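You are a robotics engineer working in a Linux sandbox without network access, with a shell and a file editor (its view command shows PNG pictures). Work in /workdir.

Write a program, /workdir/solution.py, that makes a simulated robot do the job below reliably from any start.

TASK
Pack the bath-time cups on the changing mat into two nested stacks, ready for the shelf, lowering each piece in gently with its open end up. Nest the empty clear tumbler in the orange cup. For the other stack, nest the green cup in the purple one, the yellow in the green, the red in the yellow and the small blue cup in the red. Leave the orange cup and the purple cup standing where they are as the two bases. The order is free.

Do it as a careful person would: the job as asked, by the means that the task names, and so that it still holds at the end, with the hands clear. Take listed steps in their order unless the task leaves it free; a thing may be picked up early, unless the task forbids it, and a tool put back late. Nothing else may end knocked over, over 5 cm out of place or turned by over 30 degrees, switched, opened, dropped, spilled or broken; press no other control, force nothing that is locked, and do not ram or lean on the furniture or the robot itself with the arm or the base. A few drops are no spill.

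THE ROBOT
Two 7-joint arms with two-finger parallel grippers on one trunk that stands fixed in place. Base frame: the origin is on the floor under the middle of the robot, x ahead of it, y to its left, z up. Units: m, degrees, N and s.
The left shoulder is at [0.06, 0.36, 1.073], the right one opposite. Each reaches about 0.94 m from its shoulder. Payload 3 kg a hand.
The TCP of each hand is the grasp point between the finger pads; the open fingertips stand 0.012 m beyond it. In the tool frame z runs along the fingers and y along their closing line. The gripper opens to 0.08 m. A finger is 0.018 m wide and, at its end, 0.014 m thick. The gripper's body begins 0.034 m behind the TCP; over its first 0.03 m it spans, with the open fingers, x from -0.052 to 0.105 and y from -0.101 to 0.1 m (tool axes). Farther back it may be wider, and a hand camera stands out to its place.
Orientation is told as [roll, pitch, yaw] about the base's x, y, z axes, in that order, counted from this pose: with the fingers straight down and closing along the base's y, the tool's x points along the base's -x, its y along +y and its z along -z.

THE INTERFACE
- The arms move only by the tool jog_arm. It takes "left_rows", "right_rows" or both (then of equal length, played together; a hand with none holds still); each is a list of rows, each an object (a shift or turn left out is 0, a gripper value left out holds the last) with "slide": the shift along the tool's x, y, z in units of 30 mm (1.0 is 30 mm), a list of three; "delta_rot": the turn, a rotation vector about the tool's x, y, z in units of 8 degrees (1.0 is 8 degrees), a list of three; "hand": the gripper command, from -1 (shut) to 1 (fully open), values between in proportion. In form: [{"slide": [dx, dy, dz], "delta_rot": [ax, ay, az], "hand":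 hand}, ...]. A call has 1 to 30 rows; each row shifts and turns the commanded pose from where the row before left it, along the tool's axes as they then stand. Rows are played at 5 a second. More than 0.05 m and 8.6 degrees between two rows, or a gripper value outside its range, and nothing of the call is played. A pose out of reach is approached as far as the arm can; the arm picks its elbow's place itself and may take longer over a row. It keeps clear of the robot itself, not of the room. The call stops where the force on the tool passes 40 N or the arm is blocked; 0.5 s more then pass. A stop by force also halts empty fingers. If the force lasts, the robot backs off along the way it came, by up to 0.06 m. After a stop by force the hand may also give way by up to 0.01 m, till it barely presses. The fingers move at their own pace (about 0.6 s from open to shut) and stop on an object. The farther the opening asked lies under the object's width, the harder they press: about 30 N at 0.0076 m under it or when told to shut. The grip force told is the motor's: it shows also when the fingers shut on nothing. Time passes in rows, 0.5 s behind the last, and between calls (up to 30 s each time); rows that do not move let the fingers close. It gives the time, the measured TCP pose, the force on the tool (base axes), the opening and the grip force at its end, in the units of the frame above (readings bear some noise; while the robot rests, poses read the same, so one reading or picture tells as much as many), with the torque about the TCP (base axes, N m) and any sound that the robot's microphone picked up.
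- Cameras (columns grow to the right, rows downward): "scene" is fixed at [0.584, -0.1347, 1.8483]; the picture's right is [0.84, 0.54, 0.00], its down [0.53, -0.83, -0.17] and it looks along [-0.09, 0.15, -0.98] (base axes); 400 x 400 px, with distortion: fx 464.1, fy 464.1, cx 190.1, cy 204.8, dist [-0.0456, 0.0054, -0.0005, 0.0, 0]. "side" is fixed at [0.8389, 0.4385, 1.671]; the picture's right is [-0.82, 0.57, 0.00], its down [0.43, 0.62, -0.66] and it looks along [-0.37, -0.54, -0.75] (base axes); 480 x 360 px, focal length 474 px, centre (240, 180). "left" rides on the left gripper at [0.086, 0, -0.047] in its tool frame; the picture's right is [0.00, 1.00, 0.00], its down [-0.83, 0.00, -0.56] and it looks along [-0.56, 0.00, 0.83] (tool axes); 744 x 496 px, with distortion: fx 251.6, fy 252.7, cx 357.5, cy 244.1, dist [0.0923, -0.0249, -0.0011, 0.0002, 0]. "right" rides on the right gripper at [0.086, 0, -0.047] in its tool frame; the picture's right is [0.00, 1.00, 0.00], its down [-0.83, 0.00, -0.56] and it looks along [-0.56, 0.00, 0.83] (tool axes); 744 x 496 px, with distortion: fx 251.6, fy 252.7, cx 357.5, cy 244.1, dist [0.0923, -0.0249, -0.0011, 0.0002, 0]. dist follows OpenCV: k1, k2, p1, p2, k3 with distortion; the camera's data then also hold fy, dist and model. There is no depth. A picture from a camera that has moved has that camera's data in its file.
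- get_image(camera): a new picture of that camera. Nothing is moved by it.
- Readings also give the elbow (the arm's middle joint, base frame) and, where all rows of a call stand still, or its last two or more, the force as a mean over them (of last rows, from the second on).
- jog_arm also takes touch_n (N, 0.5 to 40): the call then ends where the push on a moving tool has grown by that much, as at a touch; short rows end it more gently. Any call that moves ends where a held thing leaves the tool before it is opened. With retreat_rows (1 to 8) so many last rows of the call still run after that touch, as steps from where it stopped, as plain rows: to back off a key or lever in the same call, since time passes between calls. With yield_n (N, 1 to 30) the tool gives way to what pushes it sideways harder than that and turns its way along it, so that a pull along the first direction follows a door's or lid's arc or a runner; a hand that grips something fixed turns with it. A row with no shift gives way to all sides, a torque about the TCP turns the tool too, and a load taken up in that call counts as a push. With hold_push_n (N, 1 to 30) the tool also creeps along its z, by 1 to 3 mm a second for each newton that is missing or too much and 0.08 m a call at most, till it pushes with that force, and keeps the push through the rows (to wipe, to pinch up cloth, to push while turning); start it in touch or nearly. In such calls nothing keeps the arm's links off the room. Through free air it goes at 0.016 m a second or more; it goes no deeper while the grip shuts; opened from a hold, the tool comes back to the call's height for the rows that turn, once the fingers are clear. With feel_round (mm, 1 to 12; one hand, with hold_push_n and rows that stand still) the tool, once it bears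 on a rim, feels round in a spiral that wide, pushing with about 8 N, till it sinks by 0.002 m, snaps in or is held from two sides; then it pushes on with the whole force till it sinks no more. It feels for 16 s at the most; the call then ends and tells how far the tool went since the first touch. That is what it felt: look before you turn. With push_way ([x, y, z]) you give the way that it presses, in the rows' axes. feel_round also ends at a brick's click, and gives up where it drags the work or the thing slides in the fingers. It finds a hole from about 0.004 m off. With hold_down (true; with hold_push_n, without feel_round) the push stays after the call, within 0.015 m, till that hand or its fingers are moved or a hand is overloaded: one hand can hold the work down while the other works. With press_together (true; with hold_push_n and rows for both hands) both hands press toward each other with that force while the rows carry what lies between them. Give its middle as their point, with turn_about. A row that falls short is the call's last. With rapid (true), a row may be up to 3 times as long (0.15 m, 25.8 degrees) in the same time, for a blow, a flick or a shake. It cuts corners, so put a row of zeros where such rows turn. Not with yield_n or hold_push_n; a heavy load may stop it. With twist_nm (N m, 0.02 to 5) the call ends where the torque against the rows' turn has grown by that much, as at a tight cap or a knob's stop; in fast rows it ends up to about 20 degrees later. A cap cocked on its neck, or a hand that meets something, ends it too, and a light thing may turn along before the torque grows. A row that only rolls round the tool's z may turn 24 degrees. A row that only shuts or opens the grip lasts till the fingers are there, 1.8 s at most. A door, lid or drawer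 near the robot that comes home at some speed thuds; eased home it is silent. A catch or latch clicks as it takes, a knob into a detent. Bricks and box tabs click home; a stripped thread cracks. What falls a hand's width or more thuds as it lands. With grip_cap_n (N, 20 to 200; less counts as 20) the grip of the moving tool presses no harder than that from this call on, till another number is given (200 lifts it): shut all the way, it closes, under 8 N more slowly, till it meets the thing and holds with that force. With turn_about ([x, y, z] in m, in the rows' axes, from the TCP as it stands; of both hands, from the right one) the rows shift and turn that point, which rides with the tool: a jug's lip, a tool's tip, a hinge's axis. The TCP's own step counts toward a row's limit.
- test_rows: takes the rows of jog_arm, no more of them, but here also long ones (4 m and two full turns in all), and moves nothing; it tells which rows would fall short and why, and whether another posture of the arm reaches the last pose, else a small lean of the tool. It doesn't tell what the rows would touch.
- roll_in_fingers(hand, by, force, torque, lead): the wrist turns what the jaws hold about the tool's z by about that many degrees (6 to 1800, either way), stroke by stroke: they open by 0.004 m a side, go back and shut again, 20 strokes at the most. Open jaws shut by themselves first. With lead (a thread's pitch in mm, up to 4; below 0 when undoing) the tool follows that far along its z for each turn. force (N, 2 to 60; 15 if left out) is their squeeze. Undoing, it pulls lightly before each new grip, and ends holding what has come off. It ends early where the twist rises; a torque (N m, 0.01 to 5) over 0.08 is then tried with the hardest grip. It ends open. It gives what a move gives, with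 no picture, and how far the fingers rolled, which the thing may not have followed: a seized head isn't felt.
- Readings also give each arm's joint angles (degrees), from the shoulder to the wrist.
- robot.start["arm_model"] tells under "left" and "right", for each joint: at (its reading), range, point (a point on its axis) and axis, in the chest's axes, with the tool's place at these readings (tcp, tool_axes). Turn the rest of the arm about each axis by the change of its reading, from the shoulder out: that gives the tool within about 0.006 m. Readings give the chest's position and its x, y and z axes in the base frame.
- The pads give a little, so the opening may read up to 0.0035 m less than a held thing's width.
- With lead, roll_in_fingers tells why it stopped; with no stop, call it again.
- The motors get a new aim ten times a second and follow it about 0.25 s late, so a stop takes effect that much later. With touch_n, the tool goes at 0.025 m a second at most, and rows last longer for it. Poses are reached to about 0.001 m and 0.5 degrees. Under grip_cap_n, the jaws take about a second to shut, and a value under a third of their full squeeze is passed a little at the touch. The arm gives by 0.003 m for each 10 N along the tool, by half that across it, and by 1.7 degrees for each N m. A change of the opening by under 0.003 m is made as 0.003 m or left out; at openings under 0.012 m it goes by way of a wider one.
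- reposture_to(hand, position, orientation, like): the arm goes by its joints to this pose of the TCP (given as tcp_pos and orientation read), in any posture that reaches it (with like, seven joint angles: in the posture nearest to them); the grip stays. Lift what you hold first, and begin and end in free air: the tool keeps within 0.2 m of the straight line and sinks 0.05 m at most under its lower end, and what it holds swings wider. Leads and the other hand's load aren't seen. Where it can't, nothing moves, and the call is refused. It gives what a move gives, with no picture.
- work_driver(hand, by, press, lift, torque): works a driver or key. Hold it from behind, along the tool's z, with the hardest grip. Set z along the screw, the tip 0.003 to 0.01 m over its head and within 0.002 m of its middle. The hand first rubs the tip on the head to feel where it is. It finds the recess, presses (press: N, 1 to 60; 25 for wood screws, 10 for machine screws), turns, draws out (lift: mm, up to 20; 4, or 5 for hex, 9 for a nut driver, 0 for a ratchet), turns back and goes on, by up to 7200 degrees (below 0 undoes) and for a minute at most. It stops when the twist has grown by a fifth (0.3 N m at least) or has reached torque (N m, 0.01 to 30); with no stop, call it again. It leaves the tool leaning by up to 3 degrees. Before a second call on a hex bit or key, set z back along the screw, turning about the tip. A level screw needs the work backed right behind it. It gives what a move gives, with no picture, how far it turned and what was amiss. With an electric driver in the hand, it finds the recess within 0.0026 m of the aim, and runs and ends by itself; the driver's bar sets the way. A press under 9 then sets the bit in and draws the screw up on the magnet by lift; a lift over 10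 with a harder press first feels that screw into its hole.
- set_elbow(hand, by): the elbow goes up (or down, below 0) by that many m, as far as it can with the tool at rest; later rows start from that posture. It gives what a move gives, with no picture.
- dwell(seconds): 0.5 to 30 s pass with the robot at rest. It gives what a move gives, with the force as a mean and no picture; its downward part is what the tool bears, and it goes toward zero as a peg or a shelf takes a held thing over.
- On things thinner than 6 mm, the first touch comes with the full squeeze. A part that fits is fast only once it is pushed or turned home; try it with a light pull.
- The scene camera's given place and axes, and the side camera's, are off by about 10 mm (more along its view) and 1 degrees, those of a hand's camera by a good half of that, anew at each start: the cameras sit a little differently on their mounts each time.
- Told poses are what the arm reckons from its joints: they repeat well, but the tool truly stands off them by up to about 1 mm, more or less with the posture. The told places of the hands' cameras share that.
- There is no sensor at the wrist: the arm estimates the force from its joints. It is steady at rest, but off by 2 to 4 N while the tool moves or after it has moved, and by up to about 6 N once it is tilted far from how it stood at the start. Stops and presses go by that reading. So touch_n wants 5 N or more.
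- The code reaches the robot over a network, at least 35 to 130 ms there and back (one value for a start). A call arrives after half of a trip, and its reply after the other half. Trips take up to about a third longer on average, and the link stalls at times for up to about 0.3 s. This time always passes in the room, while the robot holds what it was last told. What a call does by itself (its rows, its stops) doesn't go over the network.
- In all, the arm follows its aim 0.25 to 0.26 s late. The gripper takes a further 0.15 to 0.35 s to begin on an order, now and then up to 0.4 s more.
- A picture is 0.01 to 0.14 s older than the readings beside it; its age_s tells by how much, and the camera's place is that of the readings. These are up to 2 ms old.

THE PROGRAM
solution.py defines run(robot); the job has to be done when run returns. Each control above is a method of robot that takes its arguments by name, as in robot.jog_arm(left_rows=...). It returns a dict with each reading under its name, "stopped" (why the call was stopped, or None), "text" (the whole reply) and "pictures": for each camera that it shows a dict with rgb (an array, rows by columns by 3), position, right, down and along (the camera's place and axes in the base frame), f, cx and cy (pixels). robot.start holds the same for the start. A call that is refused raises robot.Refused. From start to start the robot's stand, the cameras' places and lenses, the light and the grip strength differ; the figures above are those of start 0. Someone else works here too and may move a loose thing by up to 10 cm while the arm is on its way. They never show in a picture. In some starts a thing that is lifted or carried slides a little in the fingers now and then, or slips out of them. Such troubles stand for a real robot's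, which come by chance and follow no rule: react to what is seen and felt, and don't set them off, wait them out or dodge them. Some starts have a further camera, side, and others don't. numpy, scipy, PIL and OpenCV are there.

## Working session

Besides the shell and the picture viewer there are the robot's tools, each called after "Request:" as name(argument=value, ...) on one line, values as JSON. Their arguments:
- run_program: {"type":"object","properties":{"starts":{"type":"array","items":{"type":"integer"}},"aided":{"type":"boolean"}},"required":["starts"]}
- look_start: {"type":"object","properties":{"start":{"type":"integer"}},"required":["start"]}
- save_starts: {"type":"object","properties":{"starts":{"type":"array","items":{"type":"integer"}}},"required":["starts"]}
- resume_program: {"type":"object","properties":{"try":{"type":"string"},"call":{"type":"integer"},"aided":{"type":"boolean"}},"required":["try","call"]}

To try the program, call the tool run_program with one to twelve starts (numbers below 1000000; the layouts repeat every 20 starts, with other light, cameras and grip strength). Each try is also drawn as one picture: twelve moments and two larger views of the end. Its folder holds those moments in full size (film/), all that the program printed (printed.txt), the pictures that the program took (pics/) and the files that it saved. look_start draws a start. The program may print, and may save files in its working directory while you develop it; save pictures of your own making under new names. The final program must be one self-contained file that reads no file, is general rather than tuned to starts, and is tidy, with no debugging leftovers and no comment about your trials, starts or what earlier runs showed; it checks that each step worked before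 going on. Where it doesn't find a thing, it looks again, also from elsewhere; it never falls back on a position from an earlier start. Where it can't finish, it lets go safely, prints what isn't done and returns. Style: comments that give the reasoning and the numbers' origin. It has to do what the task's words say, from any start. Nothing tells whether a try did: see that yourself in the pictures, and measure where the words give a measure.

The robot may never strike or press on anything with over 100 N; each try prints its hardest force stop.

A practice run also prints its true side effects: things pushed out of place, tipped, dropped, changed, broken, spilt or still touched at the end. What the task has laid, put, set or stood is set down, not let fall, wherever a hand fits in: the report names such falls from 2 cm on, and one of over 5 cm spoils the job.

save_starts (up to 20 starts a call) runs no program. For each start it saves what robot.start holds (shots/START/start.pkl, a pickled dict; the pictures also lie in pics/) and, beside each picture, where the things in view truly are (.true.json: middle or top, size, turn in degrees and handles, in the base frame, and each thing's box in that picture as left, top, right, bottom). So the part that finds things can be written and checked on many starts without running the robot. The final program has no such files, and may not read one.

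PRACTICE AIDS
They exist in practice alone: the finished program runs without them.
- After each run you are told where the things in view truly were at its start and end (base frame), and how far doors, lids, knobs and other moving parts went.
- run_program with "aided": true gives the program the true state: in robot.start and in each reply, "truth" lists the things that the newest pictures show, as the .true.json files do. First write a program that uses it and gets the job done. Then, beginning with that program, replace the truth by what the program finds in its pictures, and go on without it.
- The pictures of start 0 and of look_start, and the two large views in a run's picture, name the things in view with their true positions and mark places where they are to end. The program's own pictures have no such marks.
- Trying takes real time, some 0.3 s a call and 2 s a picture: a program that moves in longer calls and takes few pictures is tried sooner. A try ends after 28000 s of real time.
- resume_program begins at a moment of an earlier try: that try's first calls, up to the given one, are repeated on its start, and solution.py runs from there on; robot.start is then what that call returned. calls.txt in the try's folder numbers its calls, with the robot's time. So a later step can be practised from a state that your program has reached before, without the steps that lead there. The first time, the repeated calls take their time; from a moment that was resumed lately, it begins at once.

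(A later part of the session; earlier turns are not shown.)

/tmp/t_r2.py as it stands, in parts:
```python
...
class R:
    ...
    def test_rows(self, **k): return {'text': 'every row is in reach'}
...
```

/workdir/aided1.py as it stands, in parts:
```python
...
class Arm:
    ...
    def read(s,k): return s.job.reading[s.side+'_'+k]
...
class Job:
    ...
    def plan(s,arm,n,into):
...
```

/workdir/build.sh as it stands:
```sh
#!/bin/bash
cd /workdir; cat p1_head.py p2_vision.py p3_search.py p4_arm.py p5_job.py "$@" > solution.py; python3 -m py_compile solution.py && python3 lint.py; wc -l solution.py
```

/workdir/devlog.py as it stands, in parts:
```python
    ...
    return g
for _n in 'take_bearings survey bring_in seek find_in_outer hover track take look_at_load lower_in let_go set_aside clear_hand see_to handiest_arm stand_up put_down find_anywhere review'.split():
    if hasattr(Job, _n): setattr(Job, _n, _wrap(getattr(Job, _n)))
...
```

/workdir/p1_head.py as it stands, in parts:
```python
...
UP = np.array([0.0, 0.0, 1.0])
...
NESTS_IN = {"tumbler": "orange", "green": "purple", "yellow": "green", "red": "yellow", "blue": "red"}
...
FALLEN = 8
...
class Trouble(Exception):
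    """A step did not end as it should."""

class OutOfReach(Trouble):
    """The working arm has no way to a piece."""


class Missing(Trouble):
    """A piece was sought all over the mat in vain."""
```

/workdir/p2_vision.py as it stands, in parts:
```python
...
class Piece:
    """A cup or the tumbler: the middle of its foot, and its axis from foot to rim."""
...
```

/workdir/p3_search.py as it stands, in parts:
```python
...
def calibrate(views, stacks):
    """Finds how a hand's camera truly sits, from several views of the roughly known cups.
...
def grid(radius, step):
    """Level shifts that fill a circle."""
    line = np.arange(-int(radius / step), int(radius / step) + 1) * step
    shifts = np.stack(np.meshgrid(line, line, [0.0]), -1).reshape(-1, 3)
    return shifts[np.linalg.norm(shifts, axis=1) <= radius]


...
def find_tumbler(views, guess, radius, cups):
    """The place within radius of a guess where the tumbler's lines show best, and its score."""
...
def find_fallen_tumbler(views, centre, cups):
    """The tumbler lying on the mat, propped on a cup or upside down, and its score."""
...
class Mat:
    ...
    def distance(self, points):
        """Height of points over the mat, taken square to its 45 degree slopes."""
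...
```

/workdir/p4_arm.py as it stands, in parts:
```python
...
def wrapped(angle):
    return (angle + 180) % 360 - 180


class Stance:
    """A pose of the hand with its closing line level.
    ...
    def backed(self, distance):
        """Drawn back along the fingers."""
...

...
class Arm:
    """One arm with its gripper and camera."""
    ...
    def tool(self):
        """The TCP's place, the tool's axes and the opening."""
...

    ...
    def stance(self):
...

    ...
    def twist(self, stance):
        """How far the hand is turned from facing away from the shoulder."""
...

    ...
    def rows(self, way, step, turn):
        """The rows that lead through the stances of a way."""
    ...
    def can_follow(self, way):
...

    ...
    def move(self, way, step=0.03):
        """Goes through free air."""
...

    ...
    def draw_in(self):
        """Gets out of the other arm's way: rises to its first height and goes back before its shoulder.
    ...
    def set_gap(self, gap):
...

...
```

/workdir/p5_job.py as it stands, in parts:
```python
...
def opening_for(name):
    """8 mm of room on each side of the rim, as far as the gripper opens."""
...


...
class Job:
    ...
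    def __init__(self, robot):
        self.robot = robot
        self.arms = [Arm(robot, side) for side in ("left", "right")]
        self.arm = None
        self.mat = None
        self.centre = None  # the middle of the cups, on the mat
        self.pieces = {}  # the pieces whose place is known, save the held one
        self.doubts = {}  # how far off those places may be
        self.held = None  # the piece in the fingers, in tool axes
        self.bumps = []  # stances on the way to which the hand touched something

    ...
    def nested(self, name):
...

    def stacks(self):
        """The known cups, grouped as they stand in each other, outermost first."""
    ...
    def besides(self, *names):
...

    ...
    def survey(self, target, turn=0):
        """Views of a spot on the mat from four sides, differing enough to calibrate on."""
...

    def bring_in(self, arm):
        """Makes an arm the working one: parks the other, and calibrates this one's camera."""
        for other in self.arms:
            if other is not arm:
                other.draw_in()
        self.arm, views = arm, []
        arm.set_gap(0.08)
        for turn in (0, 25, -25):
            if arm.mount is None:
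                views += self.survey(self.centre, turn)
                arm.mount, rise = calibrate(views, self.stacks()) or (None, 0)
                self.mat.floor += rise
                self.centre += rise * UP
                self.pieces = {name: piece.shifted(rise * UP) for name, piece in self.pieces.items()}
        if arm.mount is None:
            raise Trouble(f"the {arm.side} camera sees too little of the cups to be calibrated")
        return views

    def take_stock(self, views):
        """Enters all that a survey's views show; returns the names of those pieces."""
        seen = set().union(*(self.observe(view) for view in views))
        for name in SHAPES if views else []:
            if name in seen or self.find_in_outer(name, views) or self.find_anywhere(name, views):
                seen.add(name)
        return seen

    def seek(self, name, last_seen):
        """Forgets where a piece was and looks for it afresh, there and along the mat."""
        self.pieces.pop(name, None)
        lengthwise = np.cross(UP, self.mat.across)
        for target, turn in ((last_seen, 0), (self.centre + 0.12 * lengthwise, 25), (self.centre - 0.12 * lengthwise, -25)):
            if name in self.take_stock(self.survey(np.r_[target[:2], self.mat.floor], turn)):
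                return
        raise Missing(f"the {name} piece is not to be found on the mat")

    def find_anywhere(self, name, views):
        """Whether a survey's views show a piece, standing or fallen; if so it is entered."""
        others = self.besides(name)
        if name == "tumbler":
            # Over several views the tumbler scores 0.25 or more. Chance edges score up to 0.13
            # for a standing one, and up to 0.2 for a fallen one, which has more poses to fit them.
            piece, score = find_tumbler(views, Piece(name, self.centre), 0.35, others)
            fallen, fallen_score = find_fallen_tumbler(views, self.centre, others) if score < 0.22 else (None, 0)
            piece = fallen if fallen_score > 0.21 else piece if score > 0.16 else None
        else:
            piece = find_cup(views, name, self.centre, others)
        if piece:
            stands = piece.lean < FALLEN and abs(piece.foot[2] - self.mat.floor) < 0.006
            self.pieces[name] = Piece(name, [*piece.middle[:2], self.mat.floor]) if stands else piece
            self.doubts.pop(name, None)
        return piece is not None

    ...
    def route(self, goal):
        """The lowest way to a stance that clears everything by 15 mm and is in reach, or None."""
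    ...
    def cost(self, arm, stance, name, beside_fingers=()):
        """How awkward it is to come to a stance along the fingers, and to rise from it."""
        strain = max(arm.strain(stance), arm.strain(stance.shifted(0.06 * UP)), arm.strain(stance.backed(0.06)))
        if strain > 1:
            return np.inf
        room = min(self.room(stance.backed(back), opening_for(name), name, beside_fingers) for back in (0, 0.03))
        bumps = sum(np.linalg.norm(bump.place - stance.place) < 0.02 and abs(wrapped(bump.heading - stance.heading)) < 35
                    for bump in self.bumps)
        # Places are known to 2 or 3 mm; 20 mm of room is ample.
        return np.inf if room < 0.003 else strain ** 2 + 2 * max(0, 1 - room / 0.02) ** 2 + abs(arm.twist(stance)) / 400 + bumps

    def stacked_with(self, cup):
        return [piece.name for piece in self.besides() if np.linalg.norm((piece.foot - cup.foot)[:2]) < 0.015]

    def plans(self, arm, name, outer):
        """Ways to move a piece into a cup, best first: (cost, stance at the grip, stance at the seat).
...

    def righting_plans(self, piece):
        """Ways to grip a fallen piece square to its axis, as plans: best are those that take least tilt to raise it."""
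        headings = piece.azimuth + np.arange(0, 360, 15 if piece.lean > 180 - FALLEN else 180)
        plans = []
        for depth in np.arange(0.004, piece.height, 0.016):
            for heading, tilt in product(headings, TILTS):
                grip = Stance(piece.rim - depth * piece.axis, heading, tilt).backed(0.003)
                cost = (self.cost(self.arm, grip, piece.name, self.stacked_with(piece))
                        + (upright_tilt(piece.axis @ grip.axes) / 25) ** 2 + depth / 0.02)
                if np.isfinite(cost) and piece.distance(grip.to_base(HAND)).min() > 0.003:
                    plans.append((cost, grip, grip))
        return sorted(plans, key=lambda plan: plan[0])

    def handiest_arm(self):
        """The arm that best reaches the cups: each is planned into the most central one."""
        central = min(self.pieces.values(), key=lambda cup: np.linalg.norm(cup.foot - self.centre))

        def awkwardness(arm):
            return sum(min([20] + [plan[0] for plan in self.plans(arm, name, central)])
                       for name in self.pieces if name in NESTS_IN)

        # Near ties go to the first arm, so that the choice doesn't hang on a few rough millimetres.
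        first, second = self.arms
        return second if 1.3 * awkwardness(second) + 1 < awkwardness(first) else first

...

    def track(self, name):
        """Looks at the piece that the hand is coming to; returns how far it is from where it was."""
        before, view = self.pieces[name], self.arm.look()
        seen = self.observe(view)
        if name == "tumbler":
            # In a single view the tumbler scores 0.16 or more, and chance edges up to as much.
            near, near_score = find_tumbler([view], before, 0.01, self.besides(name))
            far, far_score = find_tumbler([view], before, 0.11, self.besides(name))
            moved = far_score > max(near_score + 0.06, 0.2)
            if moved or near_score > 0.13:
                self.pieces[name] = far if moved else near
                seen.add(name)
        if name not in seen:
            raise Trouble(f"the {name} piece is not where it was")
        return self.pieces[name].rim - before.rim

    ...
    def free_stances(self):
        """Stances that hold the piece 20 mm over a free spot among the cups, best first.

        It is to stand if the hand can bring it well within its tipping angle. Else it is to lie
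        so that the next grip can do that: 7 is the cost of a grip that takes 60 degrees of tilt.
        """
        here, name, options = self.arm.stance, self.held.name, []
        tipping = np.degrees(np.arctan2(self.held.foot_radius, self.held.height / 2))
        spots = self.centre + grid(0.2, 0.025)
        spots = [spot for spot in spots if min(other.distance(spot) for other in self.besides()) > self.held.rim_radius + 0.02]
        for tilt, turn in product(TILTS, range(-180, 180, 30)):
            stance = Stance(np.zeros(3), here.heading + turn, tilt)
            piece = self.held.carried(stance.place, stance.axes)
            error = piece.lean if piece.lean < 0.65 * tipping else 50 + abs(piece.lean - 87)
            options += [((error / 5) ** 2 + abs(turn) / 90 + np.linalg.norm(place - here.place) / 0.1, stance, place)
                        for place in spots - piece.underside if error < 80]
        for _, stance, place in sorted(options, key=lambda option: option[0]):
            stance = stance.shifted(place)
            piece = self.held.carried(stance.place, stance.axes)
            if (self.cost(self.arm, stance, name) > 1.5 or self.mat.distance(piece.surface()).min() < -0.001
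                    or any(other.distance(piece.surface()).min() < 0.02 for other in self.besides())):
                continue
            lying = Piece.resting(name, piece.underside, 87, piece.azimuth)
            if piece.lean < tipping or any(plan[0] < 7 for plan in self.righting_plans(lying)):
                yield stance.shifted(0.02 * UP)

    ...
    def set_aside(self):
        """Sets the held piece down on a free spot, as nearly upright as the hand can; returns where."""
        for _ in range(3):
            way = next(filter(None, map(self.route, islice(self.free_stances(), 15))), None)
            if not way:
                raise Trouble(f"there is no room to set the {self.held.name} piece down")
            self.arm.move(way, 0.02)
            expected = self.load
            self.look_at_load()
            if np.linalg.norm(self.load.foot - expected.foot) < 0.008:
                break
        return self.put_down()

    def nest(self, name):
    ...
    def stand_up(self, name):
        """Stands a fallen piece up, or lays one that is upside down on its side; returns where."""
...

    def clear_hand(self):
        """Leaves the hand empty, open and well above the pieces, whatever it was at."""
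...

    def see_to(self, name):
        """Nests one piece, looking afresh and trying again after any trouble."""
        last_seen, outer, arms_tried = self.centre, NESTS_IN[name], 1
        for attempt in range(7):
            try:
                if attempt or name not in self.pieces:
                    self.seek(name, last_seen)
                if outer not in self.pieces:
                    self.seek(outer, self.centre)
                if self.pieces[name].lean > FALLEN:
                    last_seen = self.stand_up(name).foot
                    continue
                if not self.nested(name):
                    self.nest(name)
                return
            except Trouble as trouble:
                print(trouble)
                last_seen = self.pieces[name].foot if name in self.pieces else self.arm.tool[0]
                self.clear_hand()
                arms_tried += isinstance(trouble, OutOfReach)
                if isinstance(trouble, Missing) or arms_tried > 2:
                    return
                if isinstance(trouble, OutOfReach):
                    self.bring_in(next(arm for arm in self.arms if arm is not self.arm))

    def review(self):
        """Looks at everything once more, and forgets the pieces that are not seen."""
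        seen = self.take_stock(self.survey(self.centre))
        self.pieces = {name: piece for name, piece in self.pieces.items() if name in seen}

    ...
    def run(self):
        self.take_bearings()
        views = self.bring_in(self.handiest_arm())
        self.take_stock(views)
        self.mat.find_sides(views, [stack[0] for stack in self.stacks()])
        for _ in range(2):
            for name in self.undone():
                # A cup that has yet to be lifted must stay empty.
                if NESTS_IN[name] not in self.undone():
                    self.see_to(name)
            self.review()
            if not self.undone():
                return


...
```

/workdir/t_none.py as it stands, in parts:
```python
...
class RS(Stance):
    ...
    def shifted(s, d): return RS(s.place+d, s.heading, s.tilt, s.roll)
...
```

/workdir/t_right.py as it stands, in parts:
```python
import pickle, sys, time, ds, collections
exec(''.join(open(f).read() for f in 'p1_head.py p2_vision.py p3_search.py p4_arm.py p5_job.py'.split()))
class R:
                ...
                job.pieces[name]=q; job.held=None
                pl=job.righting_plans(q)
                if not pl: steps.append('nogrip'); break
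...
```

```bash
cd /workdir && python3 - <<'E'
s=open('p5_job.py').read()
def rep(a,b,n=1):
    global s
    assert s.count(a)==n,(a,s.count(a))
    s=s.replace(a,b)
rep("def righting_plans(self, piece):","def righting_plans(self, arm, piece):")
rep("heading, tilt).backed(0.003)\n                cost = (self.cost(self.arm, grip,","heading, tilt).backed(0.005)\n                cost = (self.cost(arm, grip,")
rep("self.righting_plans(lying)","self.righting_plans(self.arm, lying)")
old=s[s.index("    def handiest_arm(self):"):s.index("    def track(self, name):")]
rep(old,'''    def rank_arms(self):
        """Puts first the arm that best reaches the cups: each is planned into the most central one."""
        central = min(self.pieces.values(), key=lambda cup: np.linalg.norm(cup.foot - self.centre))
        first, second = (sum(min([20] + [plan[0] for plan in self.plans(arm, name, central)])
                             for name in self.pieces if name in NESTS_IN) for arm in self.arms)
        # Near ties keep the order, so that the choice doesn't hang on a few rough millimetres.
        if 1.3 * second + 1 < first:
            self.arms.reverse()

    # ---- Handling

    def hover(self, name):
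        """Opens the hand over a piece, as the best plan has it that can be followed; changes arms if need be."""
        for arm in sorted(self.arms, key=lambda arm: arm is not self.arm):
            piece, outer = self.pieces[name], self.pieces[NESTS_IN[name]]
            plans = self.righting_plans(arm, piece) if piece.lean > FALLEN else self.plans(arm, name, outer)
            if plans:
                self.bring_in(arm)
            for _, grip, seat in plans[:20]:
                way = self.route(grip.backed(0.065))
                if way and arm.can_follow([*way, grip, grip.shifted(0.06 * UP), seat.shifted(0.05 * UP), seat]):
                    arm.move(way)
                    arm.set_gap(opening_for(name))
                    return grip, seat
        raise DeadEnd(f"neither hand finds a way to grip the {name} piece")

''')
old=s[s.index("    def bring_in(self, arm):"):s.index("    def take_stock(self, views):")]
rep(old,'''    def bring_in(self, arm):
        """Makes an arm the working one: parks the other, and calibrates this one's camera.

        Returns the views that were taken for that.
        """
        if arm is not self.arm:
            next(other for other in self.arms if other is not arm).draw_in()
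            self.arm = arm
            arm.set_gap(0.08)
        views = []
        for turn in (0, 25, -25):
            if arm.mount is None:
                views += self.survey(self.centre, turn)
                arm.mount, rise = calibrate(views, self.stacks()) or (None, 0)
                self.mat.floor += rise
                self.centre += rise * UP
                self.pieces = {name: piece.shifted(rise * UP) for name, piece in self.pieces.items()}
        if arm.mount is None:
            raise Trouble(f"the {arm.side} camera sees too little of the cups to be calibrated")
        return views

''')
old=s[s.index("    def see_to(self, name):"):s.index("    def review(self):")]
rep(old,'''    def see_to(self, name):
        """Nests one piece, looking afresh and trying again after any trouble."""
        last_seen, outer = self.centre, NESTS_IN[name]
        for attempt in range(7):
            try:
                self.bring_in(self.arms[0])
                if attempt or name not in self.pieces:
                    self.seek(name, last_seen)
                if outer not in self.pieces:
                    self.seek(outer, self.centre)
                if self.pieces[name].lean > FALLEN:
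                    last_seen = self.stand_up(name).foot
                    continue
                if not self.nested(name):
                    self.nest(name)
                return
            except Trouble as trouble:
                print(trouble)
                last_seen = self.pieces[name].foot if name in self.pieces else self.arm.tool[0]
                self.clear_hand()
                if isinstance(trouble, DeadEnd):
                    return

''')
rep('''        seen = self.take_stock(self.survey(self.centre))
''','''        self.bring_in(self.arms[0])
        seen = self.take_stock(self.survey(self.centre))
''')
rep("        views = self.bring_in(self.handiest_arm())\n","        self.rank_arms()\n        views = self.bring_in(self.arms[0])\n")
rep("raise Missing(","raise DeadEnd(")
rep('''self.arms = [Arm(robot, side) for side in ("left", "right")]
        self.arm = None''','''self.arms = [Arm(robot, side) for side in ("left", "right")]  # the handier one first
        self.arm = None  # the one at work''')
open('p5_job.py','w').write(s)
h=open('p1_head.py').read()
h=h[:h.index("class OutOfReach")]+'''class DeadEnd(Trouble):
    """A piece cannot be found or reached, so trying again at once is of no use."""
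'''
open('p1_head.py','w').write(h)
E
sed -i 's/survey bring_in seek/survey seek/' devlog.py; sed -i 's/righting_plans(q)/righting_plans(arm,q)/' t_right.py
echo "DROPS = dict(tumbler=None, green=None, yellow=None, red=None, blue=None)" > devcfg.py; ./build.sh devcfg.py devdrop.py devlog.py
```

```text
1435 solution.py
```

Request:
run_program(starts=[63,64], aided=true)

```text
start 63: the program ran to its end; ended at 465 s after 367 calls; force stops 0; side effects: none; picture: runs/018_start63/film.png
truly, at the start (base frame, m): toothbrush glass middle [0.615, -0.148, 0.982], turned -45.0 degrees; stacking cup middle [0.742, 0.092, 0.949], turned -45.0 degrees; stacking cup middle [0.573, 0.064, 0.949], turned -45.0 degrees; stacking cup middle [0.658, 0.007, 0.949], turned -45.0 degrees; stacking cup middle [0.714, -0.078, 0.949], turned -45.0 degrees; stacking cup middle [0.509, -0.028, 0.949], turned -45.0 degrees; stacking cup middle [0.573, -0.078, 0.949], turned -45.0 degrees; wash corner light switch middle [0.664, -0.613, 1.12], turned to 7.0 degrees (shut -7.0, open 7.0); toothpaste dispenser tongue middle [0.757, 0.576, 1.206], slid to -0.0 (shut 0.0, open 0.016); changing mat middle [0.746, 0.1, 0.949], turned -42.0 degrees; face serum pump middle [0.69, 0.626, 1.083], slid to -0.0 (shut 0.0, open 0.014)
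truly, at the end (base frame, m): toothbrush glass middle [0.744, 0.092, 0.986], turned -51.0 degrees; stacking cup middle [0.742, 0.092, 0.949], turned -45.0 degrees; stacking cup middle [0.677, -0.005, 0.959], turned -44.0 degrees; stacking cup middle [0.677, -0.005, 0.949], turned -43.0 degrees; stacking cup middle [0.677, -0.005, 0.968], turned 175.0 degrees; stacking cup middle [0.678, -0.005, 0.978], turned -45.0 degrees; stacking cup middle [0.677, -0.005, 0.988], turned -44.0 degrees; changing mat middle [0.746, 0.1, 0.949], turned -42.0 degrees; wash corner light switch middle [0.664, -0.613, 1.12], turned to 7.0 degrees (shut -7.0, open 7.0)
truly, parts that move: wash corner light switch turns from -7 (shut) to 7 (open) degrees: 7 at the start, 7 to 7 on the way, 7 at the end; toothpaste dispenser tongue slides from 0 (shut) to 16 (open) mm: -0 at the start, -0 to -0 on the way, -0 at the end; face serum pump slides from 0 (shut) to 14 (open) mm: -0 at the start, -0 to -0 on the way, -0 at the end; baby powder flip cap turns from 0 (shut) to 150 (open) degrees: -0 at the start, -0 to -0 on the way, -0 at the end; cold water stop valve handle turns from 0 (shut) to 90 (open) degrees: 90 at the start, 90 to 90 on the way, 90 at the end; baby lotion flip cap turns from 0 (shut) to 150 (open) degrees: -0 at the start, -0 to -0 on the way, -0 at the end
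DROPPED tumbler
the tumbler piece is not in the fingers
DROPPED green
the green piece is not in the fingers
DROPPED yellow
the yellow piece is not in the fingers
the yellow cup lies oddly in the fingers
DROPPED red
the red piece is not in the fingers
DROPPED blue
the blue piece is not in the fingers
Both stacks are nested.

start 64: the program ran to its end; ended at 378 s after 311 calls; force stops 0; side effects: none; picture: runs/018_start64/film.png
truly, at the start (base frame, m): toothbrush glass middle [0.28, -0.49, 0.982], turned -90.0 degrees; stacking cup middle [0.54, -0.41, 0.949], turned -90.0 degrees; stacking cup middle [0.4, -0.31, 0.949], turned -90.0 degrees; stacking cup middle [0.42, -0.41, 0.949], turned -90.0 degrees; stacking cup middle [0.4, -0.51, 0.949], turned -90.0 degrees; stacking cup middle [0.29, -0.33, 0.949], turned -90.0 degrees; stacking cup middle [0.3, -0.41, 0.949], turned -90.0 degrees; water heater stop valve handle middle [0.603, -0.776, 1.231], turned to 90.0 degrees (shut 0.0, open 90.0); toothpaste dispenser tongue middle [0.892, -0.078, 1.206], slid to -0.0 (shut 0.0, open 0.016); toothpaste tube middle [0.905, -0.078, 1.333], turned -90.0 degrees; changing mat middle [0.548, -0.407, 0.949], turned -87.0 degrees; face serum pump middle [0.881, 0.004, 1.083], slid to -0.0 (shut 0.0, open 0.014); basin tap lever middle [0.754, 0.258, 1.071], turned to -0.0 degrees (shut 0.0, open 22.0); baby powder flip cap middle [0.669, -0.7, 1.014], turned to -0.0 degrees (shut 0.0, open 150.0); basin tap heat collar middle [0.765, 0.258, 1.047], turned to 0.0 degrees (shut -45.0, open 45.0); face serum bottle middle [0.882, 0.005, 1.015], turned -70.0 degrees
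truly, at the end (base frame, m): toothbrush glass middle [0.541, -0.411, 0.986], turned -90.0 degrees; stacking cup middle [0.54, -0.41, 0.949], turned -90.0 degrees; stacking cup middle [0.421, -0.411, 0.959], turned -82.0 degrees; stacking cup middle [0.421, -0.411, 0.949], turned -91.0 degrees; stacking cup middle [0.422, -0.411, 0.968], turned 32.0 degrees; stacking cup middle [0.422, -0.411, 0.978], turned -80.0 degrees; stacking cup middle [0.422, -0.411, 0.988], turned -90.0 degrees; changing mat middle [0.548, -0.407, 0.949], turned -87.0 degrees; baby powder flip cap middle [0.669, -0.7, 1.014], turned to -0.0 degrees (shut 0.0, open 150.0); lid middle [0.54, -0.782, 0.983], turned -90.0 degrees; basin tap lever middle [0.754, 0.258, 1.071], turned to -0.0 degrees (shut 0.0, open 22.0); patterned hand towel middle [0.53, 0.649, 1.201], its own corners [[0.404, 0.651, 1.012], [0.661, 0.637, 1.016], [0.656, 0.644, 1.045], [0.405, 0.656, 1.049]], 5% lying open; baby powder bottle middle [0.67, -0.7, 0.954], turned -90.0 degrees
truly, parts that move: water heater stop valve handle turns from 0 (shut) to 90 (open) degrees: 90 at the start, 90 to 90 on the way, 90 at the end; toothpaste dispenser tongue slides from 0 (shut) to 16 (open) mm: -0 at the start, -0 to -0 on the way, -0 at the end; face serum pump slides from 0 (shut) to 14 (open) mm: -0 at the start, -0 to -0 on the way, -0 at the end; basin tap lever turns from 0 (shut) to 22 (open) degrees: -0 at the start, -0 to -0 on the way, -0 at the end; baby powder flip cap turns from 0 (shut) to 150 (open) degrees: -0 at the start, -0 to -0 on the way, -0 at the end; basin tap heat collar turns from -45 (shut) to 45 (open) degrees: 0 at the start, 0 to 0 on the way, 0 at the end; cold water stop valve handle turns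 from 0 (shut) to 90 (open) degrees: 90 at the start, 90 to 90 on the way, 90 at the end; baby lotion flip cap turns from 0 (shut) to 150 (open) degrees: -0 at the start, -0 to -0 on the way, -0 at the end
DROPPED tumbler
the tumbler piece is not in the fingers
DROPPED green
the green piece is not in the fingers
DROPPED yellow
the yellow piece is not in the fingers
DROPPED red
the red piece is not in the fingers
DROPPED blue
the blue piece is not in the fingers
Both stacks are nested.
```

```bash
cd /workdir && for r in 018_start63 018_start64; do echo == $r; grep -n "" runs/$r/log.txt | grep -E "see_to|MIDDLE|!!|stand_up|put_down|cannot|stopped|leant|find_cup|find_fallen" | sed 's/  */ /g' | cut -c1-130; done
```

```text
== 018_start63
36: see_to [ tumbler]
82: !! Trouble('the tumbler piece is not in the fingers')
177: see_to [ green]
209: !! Trouble('the green piece is not in the fingers')
229: find_cup 
288: see_to [ yellow]
320: !! Trouble('the yellow piece is not in the fingers')
327: TRUE yellow MIDDLE [0.732, -0.118, 0.949] tilt 180
339: find_cup 
346: stand_up [ yellow]
371: TRUE yellow MIDDLE [0.732, -0.117, 0.975] tilt 180
376: cannot [<S [0.7274, -0.1164, 1.0131] h-32 t35> <S [0.5175, -0.1655, 1.0131] h-152 t-55> <S [0.5175, -0.1655, 0.9831] h-152 t-
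377: cannot [<S [0.7274, -0.1164, 1.0131] h-32 t35> <S [0.4925, -0.1655, 1.0131] h-152 t-55> <S [0.4925, -0.1655, 0.9831] h-152 t-
378: cannot [<S [0.7274, -0.1164, 1.0281] h-32 t35> <S [0.4675, -0.1405, 1.0281] h-152 t-55> <S [0.4675, -0.1405, 0.9831] h-152 t-
379: cannot [<S [0.7274, -0.1164, 1.0163] h-32 t35> <S [0.5179, -0.1654, 1.0163] h-152 t-50> <S [0.5179, -0.1654, 0.9863] h-152 t-
380: cannot [<S [0.7274, -0.1164, 1.0163] h-32 t35> <S [0.4929, -0.1654, 1.0163] h-152 t-50> <S [0.4929, -0.1654, 0.9863] h-152 t-
381: cannot [<S [0.7274, -0.1164, 1.0313] h-32 t35> <S [0.4679, -0.1404, 1.0313] h-152 t-50> <S [0.4679, -0.1404, 0.9863] h-152 t-
382: cannot [<S [0.7274, -0.1164, 1.0191] h-32 t35> <S [0.5184, -0.1651, 1.0191] h-152 t-45> <S [0.5184, -0.1651, 0.9891] h-152 t-
383: cannot [<S [0.7274, -0.1164, 1.0191] h-32 t35> <S [0.4934, -0.1651, 1.0191] h-152 t-45> <S [0.4934, -0.1651, 0.9891] h-152 t-
384: cannot [<S [0.7274, -0.1164, 1.0191] h-32 t35> <S [0.4684, -0.1401, 1.0191] h-152 t-45> <S [0.4684, -0.1401, 0.9891] h-152 t-
387: TRUE yellow MIDDLE [0.585, -0.156, 0.983] tilt 105
391: put_down []
404: cannot [<S [0.6111, -0.1143, 1.0101] h58 t-40> <S [0.5826, -0.093, 1.1138] h-93 t-10> <S [0.5826, -0.093, 1.1138] h-93 t-10>]
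406: TRUE yellow MIDDLE [0.582, -0.149, 0.957] tilt 85
416: find_cup 
423: stand_up [ yellow]
425: cannot [<S [0.5022, -0.0498, 1.1459] h-33 t-25> <S [0.5466, -0.1998, 1.0112] h-124 t-40> <S [0.5466, -0.1998, 1.0112] h-124 t
426: cannot [<S [0.5022, -0.0498, 1.1459] h-33 t-25> <S [0.553, -0.1903, 1.0058] h-124 t-45> <S [0.553, -0.1903, 1.0058] h-124 t-4
427: cannot [<S [0.5022, -0.0498, 1.1459] h-33 t-25> <S [0.5493, -0.1958, 1.015] h-124 t-35> <S [0.5493, -0.1958, 1.015] h-124 t-3
428: cannot [<S [0.5022, -0.0498, 1.1459] h-33 t-25> <S [0.5556, -0.1866, 1.0099] h-124 t-40> <S [0.5556, -0.1866, 1.0099] h-124 t
429: cannot [<S [0.5022, -0.0498, 1.1459] h-33 t-25> <S [0.5583, -0.1826, 1.0136] h-124 t-35> <S [0.5583, -0.1826, 1.0136] h-124 t
430: cannot [<S [0.5022, -0.0498, 1.1459] h-33 t-25> <S [0.5522, -0.1915, 1.0182] h-124 t-30> <S [0.5522, -0.1915, 1.0182] h-124 t
431: cannot [<S [0.5022, -0.0498, 1.1459] h-33 t-25> <S [0.5553, -0.187, 1.0211] h-124 t-25> <S [0.5553, -0.187, 1.0211] h-124 t-2
432: cannot [<S [0.5022, -0.0498, 1.1459] h-33 t-25> <S [0.5522, -0.1915, 1.0182] h56 t30> <S [0.5522, -0.1915, 1.0182] h56 t30>]
433: cannot [<S [0.5022, -0.0498, 1.1459] h-33 t-25> <S [0.5553, -0.187, 1.0211] h56 t25> <S [0.5553, -0.187, 1.0211] h56 t25>]
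434: cannot [<S [0.5022, -0.0498, 1.1459] h-33 t-25> <S [0.5643, -0.1739, 1.0197] h-124 t-25> <S [0.5643, -0.1739, 1.0197] h-124 t
458: TRUE yellow MIDDLE [0.583, -0.149, 0.982] tilt 85
465: TRUE yellow MIDDLE [0.585, -0.156, 0.978] tilt 25
467: !! Trouble('the yellow cup lies oddly in the fingers')
468: !! Trouble('the yellow cup lies oddly in the fingers')
469: !! Trouble('the yellow cup lies oddly in the fingers')
477: put_down []
504: find_cup 
514: find_fallen_tumbler 
577: see_to [ red]
609: !! Trouble('the red piece is not in the fingers')
628: find_cup 
687: see_to [ blue]
719: !! Trouble('the blue piece is not in the fingers')
738: find_cup 
== 018_start64
36: see_to [ tumbler]
82: !! Trouble('the tumbler piece is not in the fingers')
177: see_to [ green]
209: !! Trouble('the green piece is not in the fingers')
228: find_cup 
287: see_to [ yellow]
319: !! Trouble('the yellow piece is not in the fingers')
326: TRUE yellow MIDDLE [0.364, -0.496, 0.957] tilt 84
338: find_cup 
345: stand_up [ yellow]
370: TRUE yellow MIDDLE [0.364, -0.497, 0.982] tilt 84
377: TRUE yellow MIDDLE [0.421, -0.524, 0.976] tilt 19
381: put_down []
407: find_cup 
466: see_to [ red]
498: !! Trouble('the red piece is not in the fingers')
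517: find_cup 
576: see_to [ blue]
608: !! Trouble('the blue piece is not in the fingers')
627: find_cup 
```

```bash
cd /workdir && python3 - <<'E'
s=open('p5_job.py').read()
def rep(a,b,n=1):
    global s
    assert s.count(a)==n,(a,s.count(a))
    s=s.replace(a,b)
old=s[s.index("            # Over several views the tumbler scores 0.25"):s.index("        else:\n            piece = find_cup")]
rep(old,'''            # Over several views the tumbler scores about 0.25 or more. Chance edges give up to 0.13 for
            # a standing one, and 0.18 for a fallen one, which has more poses to fit them with.
            standing, score = find_tumbler(views, Piece(name, self.centre), 0.35, others)
            piece = standing if score > 0.16 else None
            if score < 0.22 and name not in self.pieces:
                fallen, score = find_fallen_tumbler(views, self.centre, others)
                piece = fallen if score > 0.21 else piece
''')
rep("plans[:20]","plans[:40]")
rep("self.free_stances(), 15)","self.free_stances(), 40)")
open('p5_job.py','w').write(s)
E
mkdir -p bak2 && cp p?_*.py bak2/ && ./build.sh; awk 'length>120{print FILENAME": "FNR": "length": "$0}' p?_*.py
```

```text
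long 508 121
long 681 122
long 691 127
long 729 125
long 736 124
long 950 124
long 1002 127
long 1020 121
long 1023 128
long 1215 127
1338 solution.py
p3_search.py: 156: 121:             total = total + ((along[..., 0] * (nx * nx - ny * ny) + along[..., 1] * 2 * nx * ny) * shows * weight).sum(1)
p4_arm.py: 71: 122:         place, orientation, gap = (self.reading[f"{self.side}_{key}"] for key in ("tcp_pos", "orientation", "finger_gap"))
p4_arm.py: 81: 127:         return Stance(place, np.degrees(np.arctan2(-axes[0, 1], axes[1, 1])), np.degrees(np.arctan2(-axes[2, 0], -axes[2, 2])))
p4_arm.py: 119: 125:                 rows.append({"slide": ((stance.place - place) @ axes / 0.03).tolist(), "delta_rot": (rotation / 8).tolist()})
p4_arm.py: 126: 124:             return "every row is in reach" in self.robot.test_rows(**{f"{self.side}_rows": self.rows(way, 0.2, 45)})["text"]
p5_job.py: 171: 124:         for target, turn in ((last_seen, 0), (self.centre + 0.12 * lengthwise, 25), (self.centre - 0.12 * lengthwise, -25)):
p5_job.py: 223: 127:                    + [piece.distance(hand if piece.name in beside_fingers else both).min() for piece in self.besides(handled)])
p5_job.py: 241: 121:         bumps = sum(np.linalg.norm(bump.place - stance.place) < 0.02 and abs(wrapped(bump.heading - stance.heading)) < 35
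p5_job.py: 244: 128:         return np.inf if room < 0.003 else strain ** 2 + 2 * max(0, 1 - room / 0.02) ** 2 + abs(arm.twist(stance)) / 400 + bumps
p5_job.py: 436: 127:         spots = [spot for spot in spots if min(other.distance(spot) for other in self.besides()) > self.held.rim_radius + 0.02]
```

```bash
cd /workdir && python3 - <<'E'
def edit(f,pairs):
    s=open(f).read()
    for a,b in pairs:
        assert s.count(a)==1,(f,a,s.count(a))
        s=s.replace(a,b)
    open(f,'w').write(s)
edit('p3_search.py',[('''            total = total + ((along[..., 0] * (nx * nx - ny * ny) + along[..., 1] * 2 * nx * ny) * shows * weight).sum(1)
''','''            agreement = along[..., 0] * (nx * nx - ny * ny) + along[..., 1] * 2 * nx * ny
            total = total + (agreement * shows * weight).sum(1)
''')])
edit('p4_arm.py',[('''        place, orientation, gap = (self.reading[f"{self.side}_{key}"] for key in ("tcp_pos", "orientation", "finger_gap"))
''','''        place, orientation, gap = (self.reading[f"{self.side}_{key}"]
                                   for key in ("tcp_pos", "orientation", "finger_gap"))
'''),
('''        return Stance(place, np.degrees(np.arctan2(-axes[0, 1], axes[1, 1])), np.degrees(np.arctan2(-axes[2, 0], -axes[2, 2])))
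''','''        heading, tilt = np.arctan2(-axes[0, 1], axes[1, 1]), np.arctan2(-axes[2, 0], -axes[2, 2])
        return Stance(place, np.degrees(heading), np.degrees(tilt))
'''),
('''                rows.append({"slide": ((stance.place - place) @ axes / 0.03).tolist(), "delta_rot": (rotation / 8).tolist()})
''','''                slide = (stance.place - place) @ axes
                rows.append({"slide": (slide / 0.03).tolist(), "delta_rot": (rotation / 8).tolist()})
'''),
('''            return "every row is in reach" in self.robot.test_rows(**{f"{self.side}_rows": self.rows(way, 0.2, 45)})["text"]
        except self.robot.Refused:
            return False
''','''            reply = self.robot.test_rows(**{f"{self.side}_rows": self.rows(way, 0.2, 45)})
        except self.robot.Refused:
            return False
        return "every row is in reach" in reply["text"]
''')])
edit('p5_job.py',[('''        lengthwise = np.cross(UP, self.mat.across)
        for target, turn in ((last_seen, 0), (self.centre + 0.12 * lengthwise, 25), (self.centre - 0.12 * lengthwise, -25)):
''','''        lengthwise = 0.12 * np.cross(UP, self.mat.across)
        for target, turn in ((last_seen, 0), (self.centre + lengthwise, 25), (self.centre - lengthwise, -25)):
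'''),
('''                   + [piece.distance(hand if piece.name in beside_fingers else both).min() for piece in self.besides(handled)])
''','''                   + [piece.distance(hand if piece.name in beside_fingers else both).min()
                      for piece in self.besides(handled)])
'''),
('''        bumps = sum(np.linalg.norm(bump.place - stance.place) < 0.02 and abs(wrapped(bump.heading - stance.heading)) < 35
                    for bump in self.bumps)
        # Places are known to 2 or 3 mm; 20 mm of room is ample.
        return np.inf if room < 0.003 else strain ** 2 + 2 * max(0, 1 - room / 0.02) ** 2 + abs(arm.twist(stance)) / 400 + bumps
''','''        # Places are known to 2 or 3 mm; 20 mm of room is ample.
        if room < 0.003:
            return np.inf
        bumps = sum(np.linalg.norm(bump.place - stance.place) < 0.02
                    and abs(wrapped(bump.heading - stance.heading)) < 35 for bump in self.bumps)
        return strain ** 2 + 2 * max(0, 1 - room / 0.02) ** 2 + abs(arm.twist(stance)) / 400 + bumps
'''),
('''        spots = self.centre + grid(0.2, 0.025)
        spots = [spot for spot in spots if min(other.distance(spot) for other in self.besides()) > self.held.rim_radius + 0.02]
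''','''        spots = np.array([spot for spot in self.centre + grid(0.2, 0.025)
                          if all(other.distance(spot) > self.held.rim_radius + 0.02 for other in self.besides())])
''')])
E
./build.sh; awk 'length>120{print FILENAME": "FNR": "length": "$0}' p?_*.py
```

```text
1346 solution.py
```

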